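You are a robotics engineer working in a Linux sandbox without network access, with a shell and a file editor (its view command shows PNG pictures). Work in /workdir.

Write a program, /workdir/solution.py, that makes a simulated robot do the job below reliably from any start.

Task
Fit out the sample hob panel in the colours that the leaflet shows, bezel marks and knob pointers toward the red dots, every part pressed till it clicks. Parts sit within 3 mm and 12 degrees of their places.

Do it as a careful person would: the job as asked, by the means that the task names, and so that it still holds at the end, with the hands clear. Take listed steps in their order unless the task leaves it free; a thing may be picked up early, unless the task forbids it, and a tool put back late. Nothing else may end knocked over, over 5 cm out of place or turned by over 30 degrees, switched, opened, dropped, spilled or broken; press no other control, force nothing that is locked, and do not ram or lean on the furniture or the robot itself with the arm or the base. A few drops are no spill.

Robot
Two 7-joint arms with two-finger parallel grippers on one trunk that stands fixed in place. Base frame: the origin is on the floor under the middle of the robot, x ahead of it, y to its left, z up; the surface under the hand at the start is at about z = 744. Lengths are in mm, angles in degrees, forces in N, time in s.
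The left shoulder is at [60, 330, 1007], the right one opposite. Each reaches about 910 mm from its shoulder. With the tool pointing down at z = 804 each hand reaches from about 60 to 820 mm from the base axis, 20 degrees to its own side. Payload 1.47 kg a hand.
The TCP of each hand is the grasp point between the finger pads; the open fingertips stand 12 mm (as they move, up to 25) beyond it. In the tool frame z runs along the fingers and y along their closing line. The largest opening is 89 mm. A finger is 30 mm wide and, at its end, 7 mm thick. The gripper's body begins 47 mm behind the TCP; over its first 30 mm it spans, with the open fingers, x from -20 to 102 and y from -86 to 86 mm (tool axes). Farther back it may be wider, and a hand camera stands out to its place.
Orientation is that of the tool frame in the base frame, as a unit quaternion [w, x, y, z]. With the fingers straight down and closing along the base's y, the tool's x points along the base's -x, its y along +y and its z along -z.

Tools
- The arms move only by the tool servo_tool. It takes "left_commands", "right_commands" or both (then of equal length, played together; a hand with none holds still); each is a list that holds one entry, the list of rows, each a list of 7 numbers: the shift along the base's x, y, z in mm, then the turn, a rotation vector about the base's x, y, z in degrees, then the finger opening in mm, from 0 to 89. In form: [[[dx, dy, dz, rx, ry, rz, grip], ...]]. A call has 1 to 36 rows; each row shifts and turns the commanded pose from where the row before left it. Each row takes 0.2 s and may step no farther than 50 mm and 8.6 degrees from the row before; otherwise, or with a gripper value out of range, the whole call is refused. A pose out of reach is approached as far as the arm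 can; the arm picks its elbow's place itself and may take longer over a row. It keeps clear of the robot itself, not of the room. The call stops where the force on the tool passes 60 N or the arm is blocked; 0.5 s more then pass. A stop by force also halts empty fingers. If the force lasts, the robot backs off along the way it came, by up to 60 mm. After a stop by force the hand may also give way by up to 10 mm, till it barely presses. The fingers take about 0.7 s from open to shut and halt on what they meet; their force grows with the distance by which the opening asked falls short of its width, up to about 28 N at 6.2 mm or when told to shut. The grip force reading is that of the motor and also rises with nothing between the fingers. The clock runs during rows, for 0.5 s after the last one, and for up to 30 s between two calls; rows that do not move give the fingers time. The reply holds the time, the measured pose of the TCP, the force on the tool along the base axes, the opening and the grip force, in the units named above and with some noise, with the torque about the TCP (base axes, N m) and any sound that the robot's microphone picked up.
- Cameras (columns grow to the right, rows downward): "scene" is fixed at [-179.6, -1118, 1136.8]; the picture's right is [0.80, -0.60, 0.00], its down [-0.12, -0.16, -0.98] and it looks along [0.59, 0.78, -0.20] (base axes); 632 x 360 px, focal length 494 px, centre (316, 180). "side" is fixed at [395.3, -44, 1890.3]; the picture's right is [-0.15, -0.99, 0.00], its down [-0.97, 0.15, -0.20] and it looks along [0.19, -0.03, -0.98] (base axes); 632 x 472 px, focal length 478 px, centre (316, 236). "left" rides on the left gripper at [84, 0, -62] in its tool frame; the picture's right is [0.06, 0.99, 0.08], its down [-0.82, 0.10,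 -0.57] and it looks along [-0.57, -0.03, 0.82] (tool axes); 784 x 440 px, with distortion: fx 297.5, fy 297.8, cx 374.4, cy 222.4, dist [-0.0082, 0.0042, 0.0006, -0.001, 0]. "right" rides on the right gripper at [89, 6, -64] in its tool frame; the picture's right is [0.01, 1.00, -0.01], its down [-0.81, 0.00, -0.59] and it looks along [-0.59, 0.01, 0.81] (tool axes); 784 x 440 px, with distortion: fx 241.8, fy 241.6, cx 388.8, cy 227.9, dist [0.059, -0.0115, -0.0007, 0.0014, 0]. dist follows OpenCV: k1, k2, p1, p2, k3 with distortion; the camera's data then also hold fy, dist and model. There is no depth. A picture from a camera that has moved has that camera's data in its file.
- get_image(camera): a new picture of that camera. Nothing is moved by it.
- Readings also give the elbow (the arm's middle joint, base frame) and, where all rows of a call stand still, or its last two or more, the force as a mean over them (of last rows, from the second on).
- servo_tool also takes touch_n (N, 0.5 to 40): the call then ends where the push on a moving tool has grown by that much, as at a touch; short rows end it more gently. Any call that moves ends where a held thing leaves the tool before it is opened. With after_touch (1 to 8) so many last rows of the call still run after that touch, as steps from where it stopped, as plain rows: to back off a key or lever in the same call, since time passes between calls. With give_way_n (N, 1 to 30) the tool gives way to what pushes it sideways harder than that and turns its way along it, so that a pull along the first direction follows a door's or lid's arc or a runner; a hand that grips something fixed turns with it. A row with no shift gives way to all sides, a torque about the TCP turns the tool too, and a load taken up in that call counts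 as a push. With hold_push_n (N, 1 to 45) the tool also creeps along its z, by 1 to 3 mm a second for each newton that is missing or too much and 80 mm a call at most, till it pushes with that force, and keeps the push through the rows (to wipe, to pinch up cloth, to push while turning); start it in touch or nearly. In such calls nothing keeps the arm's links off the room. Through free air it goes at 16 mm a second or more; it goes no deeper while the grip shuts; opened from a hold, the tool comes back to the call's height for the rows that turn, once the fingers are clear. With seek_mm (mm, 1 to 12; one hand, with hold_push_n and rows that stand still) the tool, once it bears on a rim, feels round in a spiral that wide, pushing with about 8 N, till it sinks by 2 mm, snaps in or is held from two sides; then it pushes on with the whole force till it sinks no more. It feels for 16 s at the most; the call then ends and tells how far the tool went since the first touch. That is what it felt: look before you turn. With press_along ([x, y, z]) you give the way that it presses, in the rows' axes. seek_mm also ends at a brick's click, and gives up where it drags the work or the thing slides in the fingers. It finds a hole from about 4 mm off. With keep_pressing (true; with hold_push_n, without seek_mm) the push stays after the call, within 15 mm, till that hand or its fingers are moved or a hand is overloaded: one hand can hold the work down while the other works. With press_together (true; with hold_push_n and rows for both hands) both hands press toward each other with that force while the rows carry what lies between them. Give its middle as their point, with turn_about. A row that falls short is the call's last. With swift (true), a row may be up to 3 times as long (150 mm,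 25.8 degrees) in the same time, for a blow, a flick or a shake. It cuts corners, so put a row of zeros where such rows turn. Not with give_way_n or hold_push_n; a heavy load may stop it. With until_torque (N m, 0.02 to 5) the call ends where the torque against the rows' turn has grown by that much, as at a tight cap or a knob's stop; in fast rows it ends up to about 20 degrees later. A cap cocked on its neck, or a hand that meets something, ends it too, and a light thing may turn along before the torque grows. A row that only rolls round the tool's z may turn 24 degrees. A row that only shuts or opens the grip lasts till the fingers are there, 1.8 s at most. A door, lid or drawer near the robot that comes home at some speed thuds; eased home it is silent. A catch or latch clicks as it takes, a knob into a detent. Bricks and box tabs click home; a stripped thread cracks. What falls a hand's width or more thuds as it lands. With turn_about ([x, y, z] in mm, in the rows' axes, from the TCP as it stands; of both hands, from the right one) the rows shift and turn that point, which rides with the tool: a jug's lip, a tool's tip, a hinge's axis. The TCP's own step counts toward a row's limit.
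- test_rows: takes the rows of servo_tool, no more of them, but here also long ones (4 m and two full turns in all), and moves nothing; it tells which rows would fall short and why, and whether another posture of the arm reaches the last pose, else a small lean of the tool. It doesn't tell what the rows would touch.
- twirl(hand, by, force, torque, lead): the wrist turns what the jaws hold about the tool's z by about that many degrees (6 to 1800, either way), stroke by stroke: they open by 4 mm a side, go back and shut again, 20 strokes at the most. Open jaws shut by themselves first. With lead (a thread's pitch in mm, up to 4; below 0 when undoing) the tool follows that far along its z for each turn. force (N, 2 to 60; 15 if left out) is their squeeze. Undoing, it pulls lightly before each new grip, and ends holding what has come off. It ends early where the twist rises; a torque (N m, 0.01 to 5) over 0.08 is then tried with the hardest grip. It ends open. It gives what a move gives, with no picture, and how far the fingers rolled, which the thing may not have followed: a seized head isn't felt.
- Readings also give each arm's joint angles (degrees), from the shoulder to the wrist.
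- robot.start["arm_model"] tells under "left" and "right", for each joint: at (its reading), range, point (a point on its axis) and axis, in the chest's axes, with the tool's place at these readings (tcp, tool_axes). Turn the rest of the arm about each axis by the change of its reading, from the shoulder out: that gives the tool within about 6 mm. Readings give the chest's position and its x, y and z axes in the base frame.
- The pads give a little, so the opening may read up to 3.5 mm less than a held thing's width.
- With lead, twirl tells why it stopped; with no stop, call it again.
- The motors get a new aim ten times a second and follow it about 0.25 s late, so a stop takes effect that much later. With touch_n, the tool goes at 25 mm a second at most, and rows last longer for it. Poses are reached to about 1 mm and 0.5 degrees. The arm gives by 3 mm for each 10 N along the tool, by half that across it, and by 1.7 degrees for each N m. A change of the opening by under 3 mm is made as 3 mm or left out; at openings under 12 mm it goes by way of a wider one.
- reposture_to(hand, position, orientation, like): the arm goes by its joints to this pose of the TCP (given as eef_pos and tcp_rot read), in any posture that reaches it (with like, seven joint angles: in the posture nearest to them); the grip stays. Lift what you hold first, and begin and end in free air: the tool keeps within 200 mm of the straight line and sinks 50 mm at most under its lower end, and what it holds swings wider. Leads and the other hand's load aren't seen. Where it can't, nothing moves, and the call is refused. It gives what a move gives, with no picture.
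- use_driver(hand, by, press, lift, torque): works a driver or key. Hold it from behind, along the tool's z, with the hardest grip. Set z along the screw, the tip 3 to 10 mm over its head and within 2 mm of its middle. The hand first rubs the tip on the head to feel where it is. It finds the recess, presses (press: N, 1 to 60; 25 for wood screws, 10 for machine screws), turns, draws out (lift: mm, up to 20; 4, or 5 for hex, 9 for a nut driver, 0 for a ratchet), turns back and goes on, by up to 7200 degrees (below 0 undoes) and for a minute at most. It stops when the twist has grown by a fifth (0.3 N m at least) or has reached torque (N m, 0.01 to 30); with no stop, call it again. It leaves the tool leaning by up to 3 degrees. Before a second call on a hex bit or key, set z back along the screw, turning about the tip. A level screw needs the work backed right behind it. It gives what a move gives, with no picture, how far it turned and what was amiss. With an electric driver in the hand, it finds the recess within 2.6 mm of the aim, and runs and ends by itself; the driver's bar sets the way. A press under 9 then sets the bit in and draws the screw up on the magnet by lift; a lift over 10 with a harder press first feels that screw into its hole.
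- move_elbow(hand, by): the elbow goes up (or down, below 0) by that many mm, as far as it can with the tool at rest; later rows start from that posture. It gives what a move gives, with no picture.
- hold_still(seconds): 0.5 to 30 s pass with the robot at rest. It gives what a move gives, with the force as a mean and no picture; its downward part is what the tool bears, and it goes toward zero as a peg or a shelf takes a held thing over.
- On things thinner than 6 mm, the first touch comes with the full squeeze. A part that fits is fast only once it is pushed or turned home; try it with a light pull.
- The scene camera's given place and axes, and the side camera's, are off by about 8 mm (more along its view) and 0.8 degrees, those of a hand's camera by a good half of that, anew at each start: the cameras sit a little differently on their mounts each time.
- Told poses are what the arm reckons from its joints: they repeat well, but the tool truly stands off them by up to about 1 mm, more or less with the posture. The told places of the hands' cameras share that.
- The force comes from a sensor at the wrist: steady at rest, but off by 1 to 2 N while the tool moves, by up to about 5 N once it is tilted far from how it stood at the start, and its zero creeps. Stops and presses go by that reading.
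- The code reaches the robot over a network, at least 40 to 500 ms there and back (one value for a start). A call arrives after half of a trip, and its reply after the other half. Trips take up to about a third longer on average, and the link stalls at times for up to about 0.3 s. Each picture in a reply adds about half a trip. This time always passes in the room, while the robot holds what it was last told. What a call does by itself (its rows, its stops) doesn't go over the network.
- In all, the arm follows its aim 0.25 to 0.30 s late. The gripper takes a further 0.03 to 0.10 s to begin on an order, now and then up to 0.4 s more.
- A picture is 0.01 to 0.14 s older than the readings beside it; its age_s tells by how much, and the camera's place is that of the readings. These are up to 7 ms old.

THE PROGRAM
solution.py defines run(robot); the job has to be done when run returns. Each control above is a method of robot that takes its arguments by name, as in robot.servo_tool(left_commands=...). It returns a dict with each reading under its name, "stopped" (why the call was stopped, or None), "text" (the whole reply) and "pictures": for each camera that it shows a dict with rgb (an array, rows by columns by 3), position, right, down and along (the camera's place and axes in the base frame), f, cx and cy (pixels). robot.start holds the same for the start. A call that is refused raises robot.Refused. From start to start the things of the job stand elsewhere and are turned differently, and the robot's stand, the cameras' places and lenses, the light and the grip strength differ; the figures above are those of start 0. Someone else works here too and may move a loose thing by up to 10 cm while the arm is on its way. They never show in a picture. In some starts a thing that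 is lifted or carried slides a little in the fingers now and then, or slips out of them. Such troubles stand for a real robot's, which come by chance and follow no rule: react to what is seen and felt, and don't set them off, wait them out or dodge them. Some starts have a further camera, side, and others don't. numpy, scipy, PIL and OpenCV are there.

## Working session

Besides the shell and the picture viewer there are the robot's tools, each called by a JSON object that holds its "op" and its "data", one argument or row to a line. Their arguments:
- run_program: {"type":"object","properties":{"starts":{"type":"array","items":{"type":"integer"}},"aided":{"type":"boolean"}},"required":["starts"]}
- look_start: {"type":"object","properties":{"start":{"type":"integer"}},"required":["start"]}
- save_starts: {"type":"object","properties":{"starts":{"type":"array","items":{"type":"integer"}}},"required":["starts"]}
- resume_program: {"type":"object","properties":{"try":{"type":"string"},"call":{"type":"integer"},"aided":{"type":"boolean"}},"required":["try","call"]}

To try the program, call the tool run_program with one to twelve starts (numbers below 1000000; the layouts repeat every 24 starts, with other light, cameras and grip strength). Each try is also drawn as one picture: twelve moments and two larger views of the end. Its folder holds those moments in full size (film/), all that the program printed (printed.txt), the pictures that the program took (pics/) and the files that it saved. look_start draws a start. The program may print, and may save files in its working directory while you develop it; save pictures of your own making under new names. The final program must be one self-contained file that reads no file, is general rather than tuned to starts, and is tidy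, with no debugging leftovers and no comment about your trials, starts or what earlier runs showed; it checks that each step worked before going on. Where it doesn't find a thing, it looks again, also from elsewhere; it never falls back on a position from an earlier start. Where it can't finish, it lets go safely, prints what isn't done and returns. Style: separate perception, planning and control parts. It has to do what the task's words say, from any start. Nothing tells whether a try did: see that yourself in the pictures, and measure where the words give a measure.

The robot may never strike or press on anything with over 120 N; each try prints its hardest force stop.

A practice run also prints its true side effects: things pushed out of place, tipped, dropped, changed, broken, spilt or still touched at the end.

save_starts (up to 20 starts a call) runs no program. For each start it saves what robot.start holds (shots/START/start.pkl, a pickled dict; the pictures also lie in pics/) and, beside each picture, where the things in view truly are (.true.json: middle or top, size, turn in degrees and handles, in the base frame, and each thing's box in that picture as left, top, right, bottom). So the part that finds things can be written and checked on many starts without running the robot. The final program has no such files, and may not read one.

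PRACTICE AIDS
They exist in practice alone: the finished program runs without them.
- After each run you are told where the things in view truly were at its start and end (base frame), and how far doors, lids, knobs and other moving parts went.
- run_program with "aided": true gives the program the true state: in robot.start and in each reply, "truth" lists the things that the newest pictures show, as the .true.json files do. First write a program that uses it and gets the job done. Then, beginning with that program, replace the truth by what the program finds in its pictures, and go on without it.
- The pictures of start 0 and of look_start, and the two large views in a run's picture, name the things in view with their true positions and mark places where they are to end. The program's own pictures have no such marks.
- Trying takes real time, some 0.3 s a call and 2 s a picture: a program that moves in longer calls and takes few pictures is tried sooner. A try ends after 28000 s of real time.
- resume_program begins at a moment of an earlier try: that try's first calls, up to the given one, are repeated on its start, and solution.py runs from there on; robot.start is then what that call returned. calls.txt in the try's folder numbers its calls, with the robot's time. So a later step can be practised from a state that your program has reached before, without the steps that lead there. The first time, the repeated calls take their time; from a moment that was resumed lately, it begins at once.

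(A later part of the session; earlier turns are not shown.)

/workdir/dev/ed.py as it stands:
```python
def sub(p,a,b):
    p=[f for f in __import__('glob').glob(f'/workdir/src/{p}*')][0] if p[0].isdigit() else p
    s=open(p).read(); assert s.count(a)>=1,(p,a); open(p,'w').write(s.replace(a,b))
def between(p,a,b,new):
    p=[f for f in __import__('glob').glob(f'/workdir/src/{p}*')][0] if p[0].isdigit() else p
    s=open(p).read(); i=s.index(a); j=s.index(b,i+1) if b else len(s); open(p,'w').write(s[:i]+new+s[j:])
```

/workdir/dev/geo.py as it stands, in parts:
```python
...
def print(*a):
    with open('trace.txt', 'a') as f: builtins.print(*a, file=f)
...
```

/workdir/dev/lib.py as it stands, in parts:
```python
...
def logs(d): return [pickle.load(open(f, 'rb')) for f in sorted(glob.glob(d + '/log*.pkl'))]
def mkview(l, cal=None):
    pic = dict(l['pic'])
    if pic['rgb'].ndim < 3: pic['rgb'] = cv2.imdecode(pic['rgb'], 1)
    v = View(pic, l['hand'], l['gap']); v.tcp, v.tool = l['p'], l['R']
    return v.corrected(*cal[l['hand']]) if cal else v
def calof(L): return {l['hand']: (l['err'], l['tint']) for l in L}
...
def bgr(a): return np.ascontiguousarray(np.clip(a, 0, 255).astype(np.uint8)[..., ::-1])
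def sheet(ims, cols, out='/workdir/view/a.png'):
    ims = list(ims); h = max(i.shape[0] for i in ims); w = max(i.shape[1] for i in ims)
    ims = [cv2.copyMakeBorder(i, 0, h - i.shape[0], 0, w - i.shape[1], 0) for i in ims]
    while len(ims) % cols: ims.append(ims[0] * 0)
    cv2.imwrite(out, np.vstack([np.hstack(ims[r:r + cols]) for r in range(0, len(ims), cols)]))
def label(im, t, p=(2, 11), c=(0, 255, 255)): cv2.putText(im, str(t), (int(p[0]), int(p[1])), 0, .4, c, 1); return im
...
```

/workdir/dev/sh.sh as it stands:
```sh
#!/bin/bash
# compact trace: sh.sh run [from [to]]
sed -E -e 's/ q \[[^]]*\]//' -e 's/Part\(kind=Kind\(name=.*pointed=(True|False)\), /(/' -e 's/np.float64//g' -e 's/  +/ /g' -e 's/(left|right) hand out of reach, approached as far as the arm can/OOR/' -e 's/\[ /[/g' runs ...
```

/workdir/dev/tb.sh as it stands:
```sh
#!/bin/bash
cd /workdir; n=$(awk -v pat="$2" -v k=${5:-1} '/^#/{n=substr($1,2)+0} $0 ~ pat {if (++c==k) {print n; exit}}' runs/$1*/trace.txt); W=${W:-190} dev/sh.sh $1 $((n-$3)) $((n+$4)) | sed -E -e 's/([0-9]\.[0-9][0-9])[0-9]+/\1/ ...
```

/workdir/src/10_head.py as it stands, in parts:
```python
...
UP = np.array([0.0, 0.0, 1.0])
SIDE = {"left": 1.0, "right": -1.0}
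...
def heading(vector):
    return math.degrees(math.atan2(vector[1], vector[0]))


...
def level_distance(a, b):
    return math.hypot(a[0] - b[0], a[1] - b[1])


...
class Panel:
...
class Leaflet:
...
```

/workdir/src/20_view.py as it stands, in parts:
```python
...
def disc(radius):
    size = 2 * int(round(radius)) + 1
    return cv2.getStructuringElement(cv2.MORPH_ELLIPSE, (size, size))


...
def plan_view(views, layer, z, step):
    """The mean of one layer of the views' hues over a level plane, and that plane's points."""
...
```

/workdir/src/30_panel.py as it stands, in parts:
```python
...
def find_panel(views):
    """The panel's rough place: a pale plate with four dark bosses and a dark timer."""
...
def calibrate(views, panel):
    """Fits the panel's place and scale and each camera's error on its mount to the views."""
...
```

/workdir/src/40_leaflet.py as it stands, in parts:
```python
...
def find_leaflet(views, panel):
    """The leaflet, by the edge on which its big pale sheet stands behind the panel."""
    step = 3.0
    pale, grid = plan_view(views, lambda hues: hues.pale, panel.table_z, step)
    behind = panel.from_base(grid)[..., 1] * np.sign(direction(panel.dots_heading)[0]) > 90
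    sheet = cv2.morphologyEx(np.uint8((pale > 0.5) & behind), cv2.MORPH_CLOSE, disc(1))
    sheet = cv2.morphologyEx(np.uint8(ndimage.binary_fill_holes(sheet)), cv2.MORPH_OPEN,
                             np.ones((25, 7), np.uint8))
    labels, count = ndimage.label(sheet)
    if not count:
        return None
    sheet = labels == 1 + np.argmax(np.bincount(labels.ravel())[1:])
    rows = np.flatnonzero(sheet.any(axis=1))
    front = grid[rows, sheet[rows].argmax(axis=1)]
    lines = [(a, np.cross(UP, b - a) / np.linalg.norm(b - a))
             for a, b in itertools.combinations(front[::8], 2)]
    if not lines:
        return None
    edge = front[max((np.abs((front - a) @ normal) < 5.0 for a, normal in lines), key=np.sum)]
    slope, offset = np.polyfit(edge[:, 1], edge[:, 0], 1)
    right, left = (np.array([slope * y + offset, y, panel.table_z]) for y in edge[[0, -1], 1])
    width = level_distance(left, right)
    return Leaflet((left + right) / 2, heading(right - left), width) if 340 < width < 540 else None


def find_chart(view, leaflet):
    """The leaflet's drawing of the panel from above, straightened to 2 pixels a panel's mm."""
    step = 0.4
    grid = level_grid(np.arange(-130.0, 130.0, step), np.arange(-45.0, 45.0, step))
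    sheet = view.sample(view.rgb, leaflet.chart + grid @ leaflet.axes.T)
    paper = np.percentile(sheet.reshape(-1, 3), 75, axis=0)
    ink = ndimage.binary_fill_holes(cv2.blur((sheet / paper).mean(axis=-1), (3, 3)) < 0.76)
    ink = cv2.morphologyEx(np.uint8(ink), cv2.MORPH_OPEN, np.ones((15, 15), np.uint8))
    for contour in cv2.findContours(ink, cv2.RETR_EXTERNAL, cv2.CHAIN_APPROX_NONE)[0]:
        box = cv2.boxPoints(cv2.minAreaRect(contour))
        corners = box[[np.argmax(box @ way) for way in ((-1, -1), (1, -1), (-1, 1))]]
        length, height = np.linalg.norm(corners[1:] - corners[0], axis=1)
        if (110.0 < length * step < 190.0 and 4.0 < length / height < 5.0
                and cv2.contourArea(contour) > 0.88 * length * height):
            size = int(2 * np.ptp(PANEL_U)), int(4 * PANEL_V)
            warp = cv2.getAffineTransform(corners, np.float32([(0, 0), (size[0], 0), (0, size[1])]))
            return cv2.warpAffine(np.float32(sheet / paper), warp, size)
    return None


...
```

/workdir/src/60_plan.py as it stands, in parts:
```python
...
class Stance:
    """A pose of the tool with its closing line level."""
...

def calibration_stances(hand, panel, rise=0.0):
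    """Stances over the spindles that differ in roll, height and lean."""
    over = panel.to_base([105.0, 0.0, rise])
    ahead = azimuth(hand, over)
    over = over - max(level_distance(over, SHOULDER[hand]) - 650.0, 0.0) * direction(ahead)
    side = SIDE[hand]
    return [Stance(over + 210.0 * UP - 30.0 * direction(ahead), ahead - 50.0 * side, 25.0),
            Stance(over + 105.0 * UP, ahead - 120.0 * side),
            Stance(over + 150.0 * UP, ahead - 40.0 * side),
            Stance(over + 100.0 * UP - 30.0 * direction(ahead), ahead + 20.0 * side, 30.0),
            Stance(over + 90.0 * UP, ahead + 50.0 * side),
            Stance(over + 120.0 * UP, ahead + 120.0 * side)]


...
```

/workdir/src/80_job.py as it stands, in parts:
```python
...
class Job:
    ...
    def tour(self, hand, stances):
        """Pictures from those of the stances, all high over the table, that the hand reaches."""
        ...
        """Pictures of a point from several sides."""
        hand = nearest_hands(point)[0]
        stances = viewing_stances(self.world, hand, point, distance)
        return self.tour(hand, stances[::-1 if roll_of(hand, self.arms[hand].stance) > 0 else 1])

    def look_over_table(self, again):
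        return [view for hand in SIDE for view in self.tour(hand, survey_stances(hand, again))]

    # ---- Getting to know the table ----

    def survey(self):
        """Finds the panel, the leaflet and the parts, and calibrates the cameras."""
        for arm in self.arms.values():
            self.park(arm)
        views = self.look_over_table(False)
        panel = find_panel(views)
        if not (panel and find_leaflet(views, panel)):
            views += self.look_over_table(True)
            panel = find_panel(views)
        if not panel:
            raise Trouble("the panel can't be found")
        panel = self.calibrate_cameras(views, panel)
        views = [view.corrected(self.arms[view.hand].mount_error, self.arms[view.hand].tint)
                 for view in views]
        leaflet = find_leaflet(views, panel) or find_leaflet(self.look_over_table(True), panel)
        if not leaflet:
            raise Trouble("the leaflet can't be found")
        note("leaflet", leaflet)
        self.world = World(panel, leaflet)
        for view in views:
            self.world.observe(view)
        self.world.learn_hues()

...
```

{"op": "run_program", "data": {
  "starts": [111,112,113,114,115,116,117,118],
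  "aided": true
}}

```text
start 111: the program ran to its end; ended at 922 s after 452 calls; force stops 0; side effects: none; picture: runs/015_start111/film.png
truly, at the start (base frame, mm): knob bezel middle [440.0, 1.0, 746.0], turned 173.0 degrees; knob bezel middle [583.0, 362.0, 746.0], turned 162.0 degrees; knob bezel middle [463.0, 89.0, 746.0], turned 3.0 degrees; knob bezel middle [436.0, -179.0, 746.0], turned 58.0 degrees; hob knob middle [683.0, -371.0, 755.0], turned 12.0 degrees; hob knob middle [604.0, -222.0, 755.0], turned 71.0 degrees; hob knob middle [873.0, -272.0, 755.0], turned 74.0 degrees; hob knob middle [692.0, -228.0, 755.0], turned -122.0 degrees; centre cap middle [650.0, 132.0, 748.0], turned -119.0 degrees; centre cap middle [610.0, -314.0, 748.0], turned 159.0 degrees; centre cap middle [487.0, 207.0, 748.0], turned -28.0 degrees; centre cap middle [486.0, -82.0, 748.0], turned -39.0 degrees; timer lens middle [446.0, 293.0, 749.0], turned 95.0 degrees; spark key middle [580.0, 467.0, 750.0], turned -118.0 degrees
truly, at the end (base frame, mm): knob bezel middle [588.0, 27.0, 768.0], turned -85.0 degrees; knob bezel middle [578.0, 164.0, 768.0], turned -86.0 degrees; knob bezel middle [583.0, 96.0, 768.0], turned -86.0 degrees; knob bezel middle [592.0, -41.0, 768.0], turned -87.0 degrees; hob knob middle [578.0, 164.0, 785.0], turned -87.0 degrees; hob knob middle [583.0, 96.0, 785.0], turned -87.0 degrees; hob knob middle [588.0, 27.0, 785.0], turned -85.0 degrees; hob knob middle [592.0, -41.0, 785.0], turned -86.0 degrees; centre cap middle [578.0, 164.0, 797.0], turned -131.0 degrees; centre cap middle [583.0, 96.0, 797.0], turned 179.0 degrees; centre cap middle [588.0, 27.0, 797.0], turned -29.0 degrees; centre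 cap middle [592.0, -41.0, 797.0], turned -41.0 degrees; timer lens middle [597.0, -110.0, 771.0], turned 94.0 degrees; spark key middle [600.0, -161.0, 772.0], turned -76.0 degrees
Trying again: the bezel has slipped out of the fingers.
Trying again: the timer lens has slipped out of the fingers.
All parts have clicked home.
panel (array([578.9, 164. , 763.9]), np.float64(-86.2), np.float64(0.981))

start 112: the program ran to its end; ended at 835 s after 437 calls; force stops 0; side effects: none; picture: runs/015_start112/film.png
truly, at the start (base frame, mm): knob bezel middle [573.0, 278.0, 739.0], turned -59.0 degrees; knob bezel middle [678.0, -87.0, 739.0], turned -124.0 degrees; knob bezel middle [657.0, 185.0, 739.0], turned -138.0 degrees; knob bezel middle [403.0, -15.0, 739.0], turned 171.0 degrees; hob knob middle [788.0, -191.0, 748.0], turned 56.0 degrees; hob knob middle [499.0, -52.0, 748.0], turned 82.0 degrees; hob knob middle [614.0, -448.0, 748.0], turned 108.0 degrees; hob knob middle [453.0, -288.0, 748.0], turned -94.0 degrees; centre cap middle [740.0, 97.0, 741.0], turned -43.0 degrees; centre cap middle [358.0, -209.0, 741.0], turned -163.0 degrees; centre cap middle [700.0, 299.0, 741.0], turned 78.0 degrees; centre cap middle [714.0, -405.0, 741.0], turned 165.0 degrees; timer lens middle [681.0, -267.0, 742.0], turned 99.0 degrees; spark key middle [763.0, 43.0, 743.0], turned 153.0 degrees
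truly, at the end (base frame, mm): knob bezel middle [592.0, 50.0, 763.0], turned -94.0 degrees; knob bezel middle [584.0, -174.0, 763.0], turned -92.0 degrees; knob bezel middle [590.0, -24.0, 763.0], turned -92.0 degrees; knob bezel middle [587.0, -99.0, 763.0], turned -90.0 degrees; hob knob middle [592.0, 50.0, 782.0], turned -91.0 degrees; hob knob middle [590.0, -24.0, 782.0], turned -92.0 degrees; hob knob middle [587.0, -99.0, 782.0], turned -93.0 degrees; hob knob middle [584.0, -174.0, 782.0], turned -92.0 degrees; centre cap middle [592.0, 50.0, 794.0], turned -58.0 degrees; centre cap middle [590.0, -24.0, 794.0], turned -80.0 degrees; centre cap middle [587.0, -99.0, 794.0], turned 82.0 degrees; centre cap middle [584.0, -174.0, 794.0], turned 168.0 degrees; timer lens middle [581.0, -248.0, 766.0], turned 88.0 degrees; spark key middle [579.0, -304.0, 769.0], turned 124.0 degrees
Trying again: the black knob is not where it was.
All parts have clicked home.
panel (array([592.4,  50.7, 758.4]), np.float64(-92.2), np.float64(1.068))

start 113: the program ran to its end; ended at 89 s after 58 calls; force stops 0; side effects: none; picture: runs/015_start113/film.png
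truly, at the start (base frame, mm): knob bezel middle [736.0, 76.0, 736.0], turned -62.0 degrees; knob bezel middle [593.0, 465.0, 736.0], turned -46.0 degrees; knob bezel middle [695.0, 306.0, 736.0], turned 120.0 degrees; knob bezel middle [660.0, 546.0, 736.0], turned -66.0 degrees; hob knob middle [599.0, -101.0, 744.0], turned -40.0 degrees; hob knob middle [564.0, 362.0, 744.0], turned 35.0 degrees; hob knob middle [623.0, -271.0, 744.0], turned 56.0 degrees; hob knob middle [721.0, -186.0, 744.0], turned -34.0 degrees; centre cap middle [745.0, 423.0, 737.0], turned 115.0 degrees; centre cap middle [572.0, 151.0, 737.0], turned 92.0 degrees; centre cap middle [484.0, 250.0, 737.0], turned -4.0 degrees; centre cap middle [471.0, 337.0, 737.0], turned 59.0 degrees; timer lens middle [550.0, 52.0, 739.0], turned 61.0 degrees; spark key middle [797.0, 78.0, 740.0], turned -119.0 degrees
truly, at the end (base frame, mm): knob bezel middle [736.0, 76.0, 736.0], turned -62.0 degrees; knob bezel middle [593.0, 465.0, 736.0], turned -46.0 degrees; knob bezel middle [695.0, 306.0, 736.0], turned 120.0 degrees; knob bezel middle [660.0, 546.0, 736.0], turned -66.0 degrees; hob knob middle [599.0, -101.0, 744.0], turned -40.0 degrees; hob knob middle [564.0, 362.0, 744.0], turned 35.0 degrees; hob knob middle [623.0, -271.0, 744.0], turned 56.0 degrees; hob knob middle [721.0, -186.0, 744.0], turned -34.0 degrees; centre cap middle [745.0, 423.0, 737.0], turned 115.0 degrees; centre cap middle [572.0, 151.0, 737.0], turned 92.0 degrees; centre cap middle [484.0, 250.0, 737.0], turned -4.0 degrees; centre cap middle [471.0, 337.0, 737.0], turned 59.0 degrees; timer lens middle [550.0, 52.0, 739.0], turned 61.0 degrees; spark key middle [797.0, 78.0, 740.0], turned -119.0 degrees
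Stopped: the leaflet can't be found.
Not done: everything.
panel None

start 114: the program ran to its end; ended at 956 s after 518 calls; force stops 0; side effects: none; picture: runs/015_start114/film.png
truly, at the start (base frame, mm): knob bezel middle [773.0, 238.0, 743.0], turned -85.0 degrees; knob bezel middle [425.0, 474.0, 743.0], turned 6.0 degrees; knob bezel middle [585.0, 463.0, 743.0], turned 164.0 degrees; knob bezel middle [463.0, 19.0, 743.0], turned 155.0 degrees; hob knob middle [760.0, 159.0, 752.0], turned -93.0 degrees; hob knob middle [666.0, -111.0, 752.0], turned 19.0 degrees; hob knob middle [619.0, -216.0, 752.0], turned 11.0 degrees; hob knob middle [509.0, -317.0, 752.0], turned 159.0 degrees; centre cap middle [690.0, 161.0, 745.0], turned -145.0 degrees; centre cap middle [738.0, -19.0, 745.0], turned -119.0 degrees; centre cap middle [717.0, 632.0, 745.0], turned 132.0 degrees; centre cap middle [451.0, 150.0, 745.0], turned 35.0 degrees; timer lens middle [466.0, 260.0, 746.0], turned 17.0 degrees; spark key middle [629.0, -266.0, 747.0], turned 174.0 degrees
truly, at the end (base frame, mm): knob bezel middle [571.0, 176.0, 764.0], turned -85.0 degrees; knob bezel middle [561.0, 308.0, 764.0], turned -86.0 degrees; knob bezel middle [566.0, 242.0, 764.0], turned -85.0 degrees; knob bezel middle [576.0, 109.0, 764.0], turned -86.0 degrees; hob knob middle [561.0, 308.0, 782.0], turned -87.0 degrees; hob knob middle [566.0, 242.0, 782.0], turned -85.0 degrees; hob knob middle [571.0, 176.0, 782.0], turned -85.0 degrees; hob knob middle [576.0, 109.0, 782.0], turned -84.0 degrees; centre cap middle [561.0, 308.0, 793.0], turned -71.0 degrees; centre cap middle [566.0, 242.0, 793.0], turned -97.0 degrees; centre cap middle [571.0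, 176.0, 793.0], turned 119.0 degrees; centre cap middle [576.0, 109.0, 793.0], turned 34.0 degrees; timer lens middle [581.0, 43.0, 768.0], turned -86.0 degrees; spark key middle [585.0, -6.0, 770.0], turned -106.0 degrees
Trying again: the bezel is not where it was.
Trying again: the left hand was stopped in row 1 (left hand): the held thing left the tool; the commanded pose is now the measured one.
All parts have clicked home.
panel (array([561.4, 308.3, 760.2]), np.float64(-85.6), np.float64(0.948))

start 115: the program ran to its end; ended at 748 s after 415 calls; force stops 0; side effects: none; picture: runs/015_start115/film.png
truly, at the start (base frame, mm): knob bezel middle [685.0, -224.0, 752.0], turned 152.0 degrees; knob bezel middle [568.0, -172.0, 752.0], turned 24.0 degrees; knob bezel middle [671.0, 82.0, 752.0], turned 175.0 degrees; knob bezel middle [492.0, 161.0, 752.0], turned 132.0 degrees; hob knob middle [741.0, 57.0, 761.0], turned -156.0 degrees; hob knob middle [648.0, -162.0, 761.0], turned 109.0 degrees; hob knob middle [530.0, -237.0, 761.0], turned -107.0 degrees; hob knob middle [651.0, -355.0, 761.0], turned 5.0 degrees; centre cap middle [778.0, 489.0, 754.0], turned -1.0 degrees; centre cap middle [505.0, 523.0, 754.0], turned -15.0 degrees; centre cap middle [503.0, -82.0, 754.0], turned 5.0 degrees; centre cap middle [829.0, 281.0, 754.0], turned -125.0 degrees; timer lens middle [466.0, 56.0, 755.0], turned 91.0 degrees; spark key middle [382.0, 199.0, 756.0], turned 80.0 degrees
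truly, at the end (base frame, mm): knob bezel middle [597.0, 80.0, 774.0], turned -90.0 degrees; knob bezel middle [596.0, 12.0, 774.0], turned -92.0 degrees; knob bezel middle [599.0, 148.0, 774.0], turned -90.0 degrees; knob bezel middle [600.0, 216.0, 774.0], turned -91.0 degrees; hob knob middle [600.0, 216.0, 791.0], turned -94.0 degrees; hob knob middle [599.0, 148.0, 791.0], turned -92.0 degrees; hob knob middle [597.0, 80.0, 791.0], turned -91.0 degrees; hob knob middle [596.0, 12.0, 791.0], turned -90.0 degrees; centre cap middle [600.0, 216.0, 803.0], turned -90.0 degrees; centre cap middle [599.0, 148.0, 803.0], turned -12.0 degrees; centre cap middle [597.0, 80.0, 803.0], turned -1.0 degrees; centre cap middle [596.0, 12.0, 803.0], turned -125.0 degrees; timer lens middle [595.0, -57.0, 777.0], turned 89.0 degrees; spark key middle [594.0, -107.0, 779.0], turned 25.0 degrees; crank gear middle [630.0, -951.0, 773.0], turned -21.0 degrees
All parts have clicked home.
panel (array([600.2, 216.1, 769.9]), np.float64(-91.0), np.float64(0.972))

start 116: the program ran to its end; ended at 910 s after 464 calls; force stops 0; side effects: none; picture: runs/015_start116/film.png
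truly, at the start (base frame, mm): knob bezel middle [761.0, 183.0, 745.0], turned -63.0 degrees; knob bezel middle [558.0, -543.0, 745.0], turned 33.0 degrees; knob bezel middle [524.0, -171.0, 745.0], turned 55.0 degrees; knob bezel middle [638.0, 324.0, 745.0], turned -144.0 degrees; hob knob middle [479.0, -314.0, 753.0], turned -118.0 degrees; hob knob middle [526.0, -264.0, 753.0], turned -66.0 degrees; hob knob middle [696.0, -154.0, 753.0], turned -150.0 degrees; hob knob middle [467.0, -394.0, 753.0], turned 171.0 degrees; centre cap middle [714.0, -212.0, 746.0], turned -153.0 degrees; centre cap middle [705.0, -282.0, 746.0], turned 18.0 degrees; centre cap middle [543.0, 40.0, 746.0], turned -44.0 degrees; centre cap middle [760.0, 54.0, 746.0], turned -12.0 degrees; timer lens middle [764.0, -99.0, 748.0], turned 9.0 degrees; spark key middle [863.0, -134.0, 749.0], turned 119.0 degrees
truly, at the end (base frame, mm): knob bezel middle [667.0, 27.0, 767.0], turned -103.0 degrees; knob bezel middle [621.0, -177.0, 767.0], turned -104.0 degrees; knob bezel middle [636.0, -109.0, 767.0], turned -103.0 degrees; knob bezel middle [651.0, -41.0, 767.0], turned -103.0 degrees; hob knob middle [667.0, 27.0, 785.0], turned -103.0 degrees; hob knob middle [651.0, -41.0, 785.0], turned -100.0 degrees; hob knob middle [636.0, -109.0, 785.0], turned -102.0 degrees; hob knob middle [621.0, -177.0, 785.0], turned -102.0 degrees; centre cap middle [667.0, 27.0, 796.0], turned -159.0 degrees; centre cap middle [651.0, -41.0, 796.0], turned 4.0 degrees; centre cap middle [636.0, -109.0, 796.0], turned -42.0 degrees; centre cap middle [621.0, -177.0, 796.0], turned -23.0 degrees; timer lens middle [606.0, -244.0, 770.0], turned 77.0 degrees; spark key middle [594.0, -295.0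, 771.0], turned -168.0 degrees
All parts have clicked home.
panel (array([666.9,  26.4, 762.8]), np.float64(-102.8), np.float64(0.993))

start 117: the program ran to its end; ended at 870 s after 504 calls; force stops 1, the hardest at 60 N; side effects: none; picture: runs/015_start117/film.png
truly, at the start (base frame, mm): knob bezel middle [382.0, 164.0, 750.0], turned 170.0 degrees; knob bezel middle [382.0, 283.0, 750.0], turned 87.0 degrees; knob bezel middle [701.0, 396.0, 750.0], turned 126.0 degrees; knob bezel middle [523.0, 377.0, 750.0], turned 86.0 degrees; hob knob middle [644.0, -385.0, 759.0], turned 15.0 degrees; hob knob middle [394.0, -128.0, 759.0], turned -117.0 degrees; hob knob middle [772.0, -124.0, 759.0], turned 113.0 degrees; hob knob middle [566.0, -212.0, 759.0], turned 109.0 degrees; centre cap middle [698.0, -89.0, 752.0], turned 170.0 degrees; centre cap middle [651.0, -11.0, 752.0], turned -40.0 degrees; centre cap middle [503.0, -20.0, 752.0], turned 147.0 degrees; centre cap middle [679.0, 315.0, 752.0], turned -64.0 degrees; timer lens middle [766.0, -310.0, 753.0], turned 9.0 degrees; spark key middle [628.0, 187.0, 755.0], turned 59.0 degrees
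truly, at the end (base frame, mm): knob bezel middle [574.0, 80.0, 773.0], turned -83.0 degrees; knob bezel middle [568.0, 153.0, 773.0], turned -87.0 degrees; knob bezel middle [580.0, 7.0, 773.0], turned -84.0 degrees; knob bezel middle [561.0, 227.0, 773.0], turned -88.0 degrees; hob knob middle [561.0, 227.0, 793.0], turned -87.0 degrees; hob knob middle [568.0, 153.0, 793.0], turned -85.0 degrees; hob knob middle [574.0, 80.0, 793.0], turned -85.0 degrees; hob knob middle [580.0, 7.0, 793.0], turned -84.0 degrees; centre cap middle [561.0, 227.0, 805.0], turned 138.0 degrees; centre cap middle [568.0, 153.0, 805.0], turned -50.0 degrees; centre cap middle [574.0, 80.0, 805.0], turned 137.0 degrees; centre cap middle [580.0, 7.0, 805.0], turned -61.0 degrees; timer lens middle [586.0, -66.0, 777.0], turned 95.0 degrees; spark key middle [591.0, -120.0, 779.0], turned -20.0 degrees; crank gear middle [711.0, -942.0, 773.0], turned -15.0 degrees
Trying again: the left hand was stopped in row 1 (left hand): the held thing left the tool; the commanded pose is now the measured one.
All parts have clicked home.
panel (array([561.5, 226.6, 768.4]), np.float64(-85.0), np.float64(1.049))

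start 118: the program ran to its end; ended at 699 s after 421 calls; force stops 0; side effects: none; picture: runs/015_start118/film.png
truly, at the start (base frame, mm): knob bezel middle [858.0, -100.0, 736.0], turned -170.0 degrees; knob bezel middle [420.0, 22.0, 736.0], turned 123.0 degrees; knob bezel middle [679.0, -504.0, 736.0], turned 59.0 degrees; knob bezel middle [527.0, -36.0, 736.0], turned 150.0 degrees; hob knob middle [663.0, -372.0, 745.0], turned 83.0 degrees; hob knob middle [598.0, -584.0, 745.0], turned -166.0 degrees; hob knob middle [460.0, -275.0, 745.0], turned -3.0 degrees; hob knob middle [361.0, -540.0, 745.0], turned 146.0 degrees; centre cap middle [365.0, -284.0, 738.0], turned -66.0 degrees; centre cap middle [666.0, -578.0, 738.0], turned 37.0 degrees; centre cap middle [763.0, -198.0, 738.0], turned 150.0 degrees; centre cap middle [728.0, 80.0, 738.0], turned -14.0 degrees; timer lens middle [690.0, -46.0, 739.0], turned 23.0 degrees; spark key middle [531.0, -774.0, 740.0], turned 82.0 degrees
truly, at the end (base frame, mm): knob bezel middle [591.0, -274.0, 758.0], turned -101.0 degrees; knob bezel middle [607.0, -209.0, 758.0], turned -102.0 degrees; knob bezel middle [576.0, -340.0, 758.0], turned -105.0 degrees; knob bezel middle [622.0, -144.0, 758.0], turned -102.0 degrees; hob knob middle [622.0, -144.0, 775.0], turned -102.0 degrees; hob knob middle [607.0, -209.0, 775.0], turned -102.0 degrees; hob knob middle [591.0, -274.0, 775.0], turned -104.0 degrees; hob knob middle [576.0, -340.0, 775.0], turned -103.0 degrees; centre cap middle [622.0, -144.0, 786.0], turned -129.0 degrees; centre cap middle [607.0, -209.0, 786.0], turned 38.0 degrees; centre cap middle [591.0, -274.0, 786.0], turned 163.0 degrees; centre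 cap middle [576.0, -340.0, 786.0], turned 0.0 degrees; timer lens middle [560.0, -405.0, 761.0], turned 77.0 degrees; spark key middle [549.0, -454.0, 762.0], turned -7.0 degrees
All parts have clicked home.
panel (array([ 621.8, -144.5,  752.8]), np.float64(-103.5), np.float64(0.958))
```

```bash
cd /workdir; grep -E '^cal' runs/015_start113/trace.txt | cut -c1-400; cat > /tmp/a.py <<'E'
exec(open('/workdir/dev/lib.py').read())
L=logs('runs/015_start113'); print(len(L))
V=[mkview(l) for l in L]
p=find_panel(V[:6]); p,e,c,m=calibrate(V[:26],p); print(p)
cal=calof(L); V=[mkview(l,cal) for l in L]
ims=[]
for vs in (V[:6],V[-8:]):
    pale,grid=plan_view(vs,lambda h:h.pale,p.table_z,3.0)
    ims.append(bgr(np.dstack([pale*255]*3).transpose(1,0,2)[::-1,::-1]))
ims+= [cv2.resize(bgr(V[i].rgb),(600,337)) for i in (2,5,-2,-6)]
sheet(ims,2)
E
python3 /tmp/a.py; grep -n -i 'force' runs/015_start117/trace.txt | head -3 | cut -c1-300
```

```text
cal Panel(origin=array([621.6, 265.1, 753.1]), yaw=np.float64(-83.68826243741835), scale=np.float64(0.9373017283920712)) {'left': array([ 1.1, -3.9, -4.3, -0.1,  0.2,  0.3]), 'right': array([ 1.3, -0.7, -5.9, -0. ,  0.1,  0.9])} {'left': 66, 'right': 48} 0.17852153407844185
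26
Panel(origin=array([621.39, 265.1 , 753.11]), yaw=np.float64(-83.56739309285736), scale=np.float64(0.9372901258876982))
78:#70 l  t 123.2 p [562.1 227.1 803. ] F [ 0.2  0.1 -0.4] g 32.0 q [  4  22   8 118  -5  41 -71]  the force on the tool passed its limit at 60 N (the readings are from after the stop) heard: snap
```

View /workdir/view/a.png

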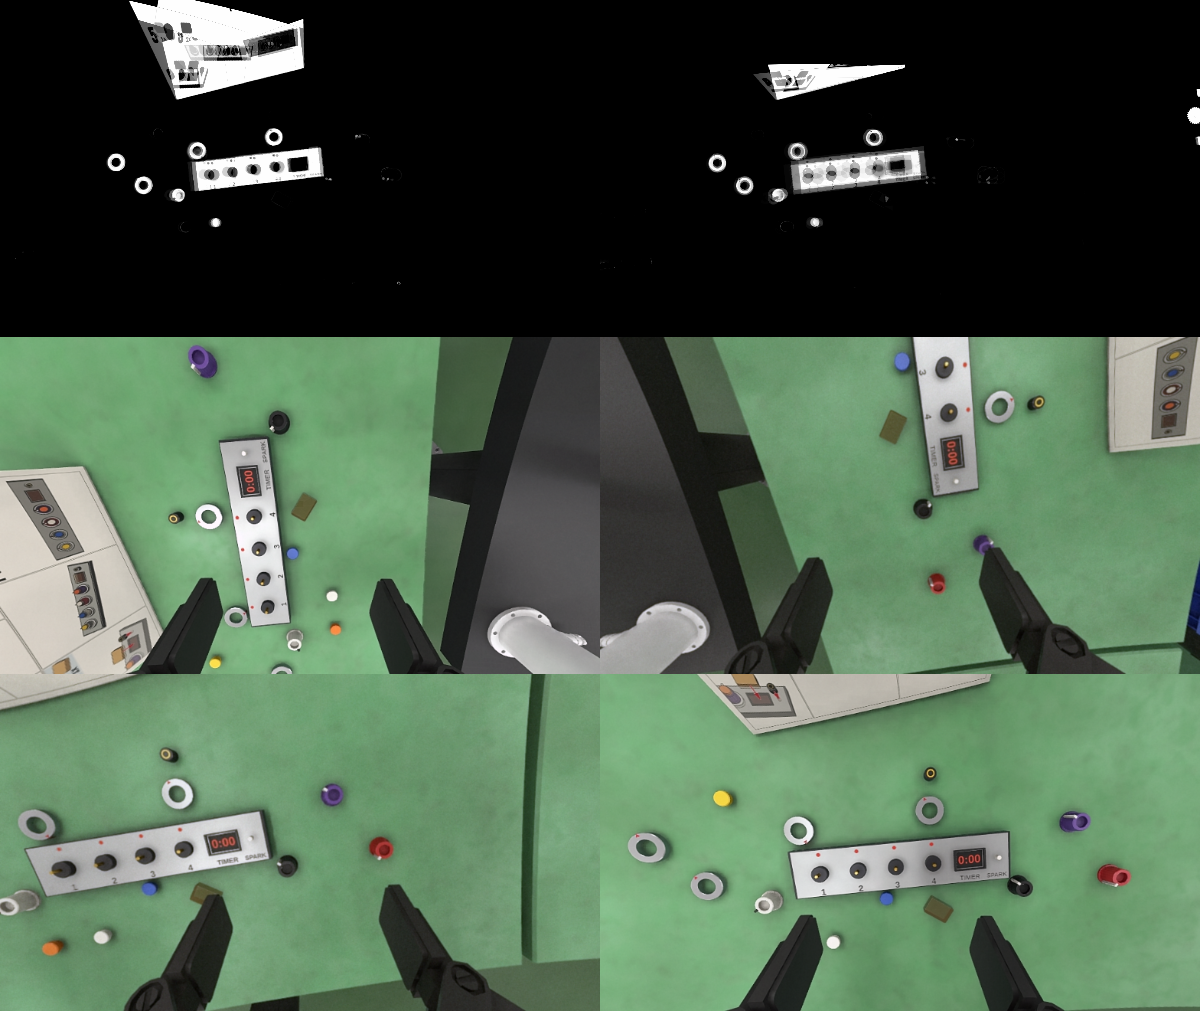

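```bash
cd /workdir; dev/sh.sh 015_start117 60 72 | cut -c1-200
```

```text
#60 l t 111.1 p [561.3 225.7 792.4] F [1.5 -0.3 0.6] g 56.6 hold_push_n=4.5 seek_mm=3.0 SANK the left tool went since the first touch: [-0.2, -0.2, 0.0]
proud [-0.3 -0.3 1.2]
#61 l t 112.2 p [561.2 225.7 792.2] F [0.6 -0.2 -0.2] g 65.1 
#62 l t 113.0 p [561.1 226.6 825.9] F [0.2 -0.1 -0.6] g 65.1 
#63 look 21 align knob bezel [0.0, 0.7, 51.3] rel 88 yaw -87.0 tilt 0
mark error -0.03557177509713938
#64 l t 114.3 p [561.5 226.8 818.2] F [0.3 0. -0.2] g 31.2 
#65 l t 115.2 p [561.9 226.8 812.6] F [0.3 -0.3 -0.1] g 31.2 
#66 l t 117.5 p [561.8 226.6 804.4] F [0.3 -0.4 0.1] g 31.2 touch_n=2.5 TOUCH
top [0.3 0. 2. ]
#67 l t 118.9 p [561.6 226.4 804.3] F [-0.4 0.3 9. ] g 31.2 
#68 l t 120.4 p [561.6 226.3 804.2] F [0.3 0.3 17.4] g 31.6 
#69 l t 121.8 p [561.3 226.3 804. ] F [0.5 -0.2 24.3] g 32.4 
#70 l t 123.2 p [562.1 227.1 803. ] F [0.2 0.1 -0.4] g 32.0 the force on the tool passed its limit at 60 N (the readings are from after the stop) heard: snap
#71 l t 124.2 p [562.1 226.6 803.1] F [0.7 -0.1 1.6] g 31.2 
top after [0.6 0. 0.7]
#72 l t 125.1 p [560.6 225.9 820.1] F [0.3 -0.1 -0.4] g 31.2 
=== bezel at place 2 (foot=array([700.5, 396. , 745.3]), colour='', angle=215.0, tilt=0.0, spin=0.0, score=0.7082862854003906, hue=None, inspected=False)
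```

```bash
cd /workdir; cat > /tmp/a.py <<'E'
exec(open('/workdir/dev/lib.py').read())
L=logs('runs/015_start113')
V=[mkview(l) for l in L]
p=find_panel(V[:6]); print(find_leaflet(V[:6],p)); p,e,c,m=calibrate(V[:18],p)
cal=calof(L); V=[mkview(l,cal) for l in L]
import inspect
src=open('src/40_leaflet.py').read().replace('    return Leaflet((left','    print(left,right,width,len(edge),len(front)); globals()["SH"]=(sheet,pale)\n    return Leaflet((left')
exec(src)
print(find_leaflet(V[:6],p))
sheet([cv2.resize(bgr(np.dstack([x*255.]*3).transpose(1,0,2)[::-1,::-1][:130,100:330]),None,fx=2.5,fy=2.5) for x in SH],2)
E
python3 /tmp/a.py
```

```text
Leaflet(foot=array([893.62, 175.5 , 742.  ]), yaw=-76.88050520215299, width=366.5678636311521)
[864.71 318.   732.53] [946.21 -12.   732.53] 339.91598867740356 111 169
None
```

View /workdir/view/a.png

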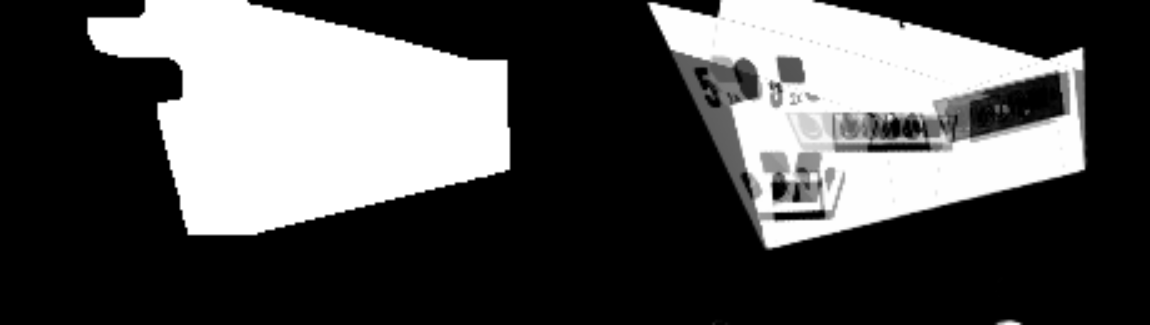

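```bash
cd /workdir; python3 - <<'E'
import json,glob,numpy as np
for i in range(24):
    for f in sorted(glob.glob(f'shots/{i}/pics/*.true.json')):
        d=json.load(open(f)); d=d if isinstance(d,list) else list(d.values())[0] if not 'things' in d else d['things']
        l=[t for t in d if t['name']=='leaflet']; b=[t for t in d if t['name']=='knob bezel']
        if l: print(i,{k:v for k,v in l[0].items() if k in('centre','size','yaw','middle')}, b and b[0].get('size')); break
E
grep -h '^leaflet' runs/01[2-5]*/trace.txt | sed -E 's/.*width=//' | cut -c1-5 | tr '\n' ' '; ls -d runs/01[2-5]* | sed 's/.*start//' | tr '\n' ' '
```

```text
431.7 432.3 424.5 421.3 394.7 432.3 420.0 450.0 429.2 396.2 429.0 402.8 374.8 444.0 437.1 390.2 404.7 402.8 359.8 3 5 6 7 10 5 8 9 11 12 13 14 111 112 113 114 115 116 117 118 
```

```bash
cd /workdir; cat > /tmp/e.py <<'E'
exec(open('dev/ed.py').read())
between('40','    sheet = cv2.morphologyEx(np.uint8((pale','def find_chart(','''    paper = cv2.morphologyEx(np.uint8((pale > 0.5) & behind), cv2.MORPH_CLOSE, disc(1))
    paper = np.uint8(ndimage.binary_fill_holes(paper))
    labels, count = ndimage.label(cv2.morphologyEx(paper, cv2.MORPH_OPEN, np.ones((25, 7), np.uint8)))
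    if not count:
        return None
    sheet = labels == 1 + np.argmax(np.bincount(labels.ravel())[1:])
    rows = np.flatnonzero(sheet.any(axis=1))
    front = grid[rows, sheet[rows].argmax(axis=1)]
    lines = [(a, np.cross(UP, b - a) / np.linalg.norm(b - a))
             for a, b in itertools.combinations(front[::8], 2)]
    if not lines:
        return None
    edge = front[max((np.abs((front - a) @ normal) < 4.0 for a, normal in lines), key=np.sum)]
    slope, offset = np.polyfit(edge[:, 1], edge[:, 0], 1)
    margin = np.abs(grid[..., 0] - slope * grid[..., 1] - offset - step) < step
    runs, _ = ndimage.label(ndimage.binary_closing((paper * margin).any(axis=1), np.ones(3)))
    ys = grid[np.isin(runs, runs[np.isin(grid[:, 0, 1], edge[:, 1]) & (runs > 0)]), 0, 1]
    right, left = (np.array([slope * y + offset, y, panel.table_z])
                   for y in (ys.min(initial=edge[0, 1]), ys.max(initial=edge[-1, 1])))
    width = level_distance(left, right)
    return Leaflet((left + right) / 2, heading(right - left), width) if 340 < width < 540 else None


''')
sub('80','''        leaflet = find_leaflet(views, panel) or find_leaflet(self.look_over_table(True), panel)
''','''        leaflet = find_leaflet(views, panel) or find_leaflet(self.look_behind(), panel)
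''')
sub('80','''        if not (panel and find_leaflet(views, panel)):
''','''        if not panel:
''')
sub('80','''    # ---- Getting to know''','''    def look_behind(self):
        return [view for hand in SIDE for view in self.tour(hand, far_side_stances(hand))]

    # ---- Getting to know''')
sub('60','''def calibration_stances(''','''def far_side_stances(hand):
    """Stances from which a hand's camera takes in the far side of the table."""
    return [Stance(np.array([620.0, SIDE[hand] * y, 1020.0]), -15.0 * SIDE[hand], 40.0)
            for y in (400.0, 130.0)]


def calibration_stances(''')
E
python3 /tmp/e.py; cat > /tmp/a.py <<'E'
exec(open('/workdir/dev/lib.py').read())
for d in sorted(sum((glob.glob(f'/workdir/runs/{a}*') for a in sys.argv[1:]),[])):
    L=[pickle.load(open(f,'rb')) for f in sorted(glob.glob(d+'/log*.pkl'))[:22]]; c=calof(L)
    if L[-1]['panel']: p=Panel(**L[-1]['panel'])
    else: V=[mkview(l) for l in L]; p=calibrate(V[:18],find_panel(V[:6]))[0]
    c=calof(logs(d)); lf=find_leaflet([mkview(l,c) for l in L[:6]],p)
    t=[t for l in L for t in l['truth'] or [] if t['name']=='leaflet']
    print(d.split('/')[-1], lf and (lf.foot[:2].round(),round(lf.yaw),round(lf.width)), t and {k:v for k,v in t[0].items() if k in('centre','size','yaw')})
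E
python3 /tmp/a.py 012 013 014 015
```

```text
012_start3 (array([822.,  70.]), -83, 432) {'centre': [916.0, 82.0, 872.0], 'size': [431.0, 198.0, 272.0], 'yaw': -83.0}
012_start5 (array([827.,  12.]), -88, 432) {'centre': [922.0, 15.0, 870.0], 'size': [433.0, 199.0, 274.0], 'yaw': -87.0}
012_start6 (array([889., -38.]), -95, 425) {'centre': [981.0, -43.0, 874.0], 'size': [423.0, 194.0, 267.0], 'yaw': -95.0}
012_start7 (array([857., -63.]), -94, 421) {'centre': [947.0, -72.0, 873.0], 'size': [417.0, 191.0, 264.0], 'yaw': -95.0}
013_start10 (array([ 850., -170.]), -95, 395) {'centre': [936.0, -180.0, 872.0], 'size': [395.0, 181.0, 250.0], 'yaw': -96.0}
013_start5 (array([828.,  10.]), -88, 435) {'centre': [922.0, 15.0, 870.0], 'size': [433.0, 199.0, 274.0], 'yaw': -87.0}
013_start8 (array([875., -20.]), -80, 435) {'centre': [969.0, -4.0, 871.0], 'size': [433.0, 199.0, 273.0], 'yaw': -80.0}
013_start9 (array([831.,  87.]), -90, 450) {'centre': [929.0, 88.0, 883.0], 'size': [447.0, 205.0, 282.0], 'yaw': -90.0}
014_start11 (array([899.,  82.]), -88, 429) {'centre': [992.0, 88.0, 877.0], 'size': [430.0, 197.0, 272.0], 'yaw': -88.0}
014_start12 (array([823., -80.]), -88, 393) {'centre': [908.0, -76.0, 871.0], 'size': [394.0, 181.0, 249.0], 'yaw': -88.0}
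014_start13 (array([816.,  70.]), -90, 429) {'centre': [909.0, 72.0, 865.0], 'size': [426.0, 195.0, 269.0], 'yaw': -89.0}
014_start14 (array([ 887., -244.]), -105, 449) {'centre': [981.0, -271.0, 887.0], 'size': [447.0, 205.0, 283.0], 'yaw': -105.0}
015_start111 (array([826.,  15.]), -71, 413) {'centre': [909.0, 45.0, 871.0], 'size': [409.0, 187.0, 258.0], 'yaw': -71.0}
015_start112 (array([847., -36.]), -89, 444) {'centre': [944.0, -34.0, 875.0], 'size': [444.0, 204.0, 281.0], 'yaw': -89.0}
015_start113 (array([899., 178.]), -76, 393) {'centre': [983.0, 199.0, 855.0], 'size': [392.0, 180.0, 247.0], 'yaw': -76.0}
015_start114 (array([837., 148.]), -84, 437) {'centre': [931.0, 157.0, 877.0], 'size': [436.0, 200.0, 275.0], 'yaw': -84.0}
015_start115 (array([890.,  96.]), -92, 390) {'centre': [975.0, 93.0, 871.0], 'size': [389.0, 178.0, 246.0], 'yaw': -92.0}
015_start116 (array([ 877., -225.]), -102, 429) {'centre': [968.0, -244.0, 876.0], 'size': [430.0, 197.0, 272.0], 'yaw': -102.0}
015_start117 (array([855., 165.]), -86, 403) {'centre': [942.0, 171.0, 873.0], 'size': [404.0, 185.0, 255.0], 'yaw': -86.0}
015_start118 (array([ 815., -399.]), -105, 398) {'centre': [902.0, -424.0, 861.0], 'size': [407.0, 187.0, 257.0], 'yaw': -105.0}
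```

```bash
cd /workdir; for r in 111 114 117; do echo "## $r"; grep -E '^(TROUBLE|pose|inspect)' runs/015_start$r/trace.txt | sed -E -e 's/Part\(kind=Kind\(name=.*pointed=(True|False)\), /(/' -e 's/([0-9]\.[0-9][0-9])[0-9]+/\1/g' -e 's/np.float64//g' | cut -c1-150; done; dev/tb.sh 015_start111 TROUBLE 3 4 1; dev/tb.sh 015_start111 TROUBLE 3 4 2; dev/tb.sh 015_start114 TROUBLE 4 5 2;  dev/tb.sh 015_start117 TROUBLE 4 5 1
```

```text
## 111
TROUBLE the bezel has slipped out of the fingers
inspect bezel [578.3 291.7 752.3]
pose (foot=array([578.6, 289.6, 742.3]), colour='', angle=-74.66, tilt=0.0, spin=0.0, score=0.67, hue=None, inspected=False)
TROUBLE the timer lens has slipped out of the fingers
inspect timer lens [491.9   9.8 752.3]
pose (foot=array([493.7,  21.5, 742.3]), colour='', angle=82.81, tilt=0.0, spin=0.0, score=0.82, hue=None, inspected=False)
## 114
TROUBLE the bezel is not where it was
TROUBLE the left hand was stopped in row 1 (left hand): the held thing left the tool; the commanded pose is now the measured one
inspect bezel [564.8 287.9 749.3]
pose (foot=array([562.2, 305.3, 760.2]), colour='', angle=13.33, tilt=0.0, spin=0.0, score=0.24, hue=None, inspected=False)
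inspect bezel [560.8 331.9 749.3]
pose (foot=array([561.5, 306.9, 760.2]), colour='', angle=8.33, tilt=0.0, spin=0.0, score=0.40, hue=None, inspected=False)
inspect bezel [675.3 321.6 749.3]
pose (foot=array([675.8, 321.5, 739.3]), colour='', angle=8.0, tilt=0.0, spin=0.0, score=0.64, hue=None, inspected=True)
## 117
TROUBLE the left hand was stopped in row 1 (left hand): the held thing left the tool; the commanded pose is now the measured one
inspect bezel [568.1 163.6 765.3]
pose (foot=array([576.3, 148. , 768.4]), colour='', angle=68.52, tilt=90.0, spin=0.0, score=0.18, hue=None, inspected=False)
inspect bezel [574.1 125.6 755.3]
pose (foot=array([567.8, 154.1, 768.4]), colour='', angle=5.66, tilt=0.0, spin=0.0, score=0.45, hue=None, inspected=False)
inspect bezel [697.4 133.4 755.3]
pose (foot=array([698.2, 133.8, 745.3]), colour='', angle=23.0, tilt=0.0, spin=0.0, score=0.68, hue=None, inspected=True)
#125 l  [583.5 361.6 765.2] F [-0.1 -0.1 0. ] g 64.8 touch_n=5.0 
#126 l  [583.5 361.6 765.3] F [-0.1 -0.2 0.1] g 52.7 
#127 l  [584.9 360.3 826.9] F [-0.2 -0.2 -0.3] g 52.7 
#128 l  [583.8 265.7 826. ] F [-0.3 -0.1 0.2] g 0.0 the held thing left the tool
TROUBLE the bezel has slipped out of the fingers
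#129 l  [584.3 265.7 857.2] F [-0.2 -0.2 0. ] g 0.0 
#130 l  [648. 302.5 919.4] F [-0.2 -0.4 0.1] g 88.7 
#131 look 27 tour knob bezel [-67.0, -24.3, 173.6] rel -105 yaw -165.0 tilt 0
#132 l  [620.6 201.5 919.9] F [-0.2 -0.1 0.1] g 88.7 
#391 l  [447.7 292.5 772.6] F [-0.1 -0.2 0.2] g 45.5 touch_n=5.0 
#392 l  [447.7 292.5 772.6] F [-0.1 -0.1 0.3] g 33.1 
#393 l  [448.4 292.5 829.7] F [0.2 -0.1 -0.2] g 33.1 
#394 l  [500.2 -57.2 844.9] F [0.1 0. -0.3] g 0.0 the held thing left the tool
TROUBLE the timer lens has slipped out of the fingers
#395 l  [499.9 -56.2 856.8] F [-0.1 0. -0.1] g 0.0 
#396 l  [480.6 610.1 939.9] F [0.2 -0.3 0. ] g 0.0 
#397 r  [424. -55.2 920.7] F [1.1 0. 0. ] g 88.7 
#398 look 51 tour timer lens [-68.9, 76.2, 172.1] rel -5 yaw 85.0 tilt 0
#69 l  [561.4 308.3 794.9] F [0.6 0.4 9.3] g 28.8 
#70 l  [561.6 308.3 794.7] F [0. -0.1 16.8] g 29.3 
#71 l  [560.9 308.7 793.6] F [1.9 -0.4 20.5] g 27.3 heard: snap
#72 l  [561.7 308.3 793.8] F [-0.2 0.8 7.2] g 24.9 
top after [0.3 0. 0.4]
#73 l  [560.5 310. 810.9] F [0.1 0. -0.1] g 28.8 the held thing left the tool
TROUBLE the left hand was stopped in row 1 (left hand): the held thing left the tool; the commanded pose is now the measured one
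#74 l  [560.8 309.9 854.1] F [0.4 0. -0.2] g 28.8 
#75 l  [625.3 346.9 916.5] F [0.2 0. 0. ] g 88.9 
#76 look 23 tour knob bezel [-75.5, 2.6, 153.0] rel -25 yaw -85.0 tilt 0
#77 l  [597.4 246. 917.2] F [0.2 -0.1 -0.1] g 88.9 
#78 look 24 tour knob bezel [-72.2, 1.2, 153.6] rel 65 yaw -85.0 tilt 0
#93 l  [567.9 153.2 804.2] F [0.2 -0.1 8.7] g 31.2 
#94 l  [568. 153.2 804. ] F [-0.6 0.6 17.3] g 32.0 
#95 l  [567.5 153.6 803. ] F [0.1 -0.2 23.9] g 30.0 heard: snap
#96 l  [567.7 153.5 803.2] F [-0.4 0. 4.5] g 28.5 
top after [-0.3 0.1 0.8]
#97 l  [568.5 153.4 819.6] F [0.2 -0.2 -0.5] g 31.6 the held thing left the tool
TROUBLE the left hand was stopped in row 1 (left hand): the held thing left the tool; the commanded pose is now the measured one
#98 l  [568.1 153.6 861.2] F [0.4 0.2 -0.2] g 31.6 
#99 l  [549. 225.4 923.4] F [0.1 -0.2 -0.3] g 88.9 
#100 look 24 tour knob bezel [-2.0, 11.9, 150.0] rel -103 yaw -88.0 tilt 0
#101 l  [640.6 172.1 923. ] F [-0.1 0.2 -0.1] g 88.9 
#102 look 25 tour spark key [-8.8, -16.5, 167.8] rel 134 yaw 59.0 tilt 0
```

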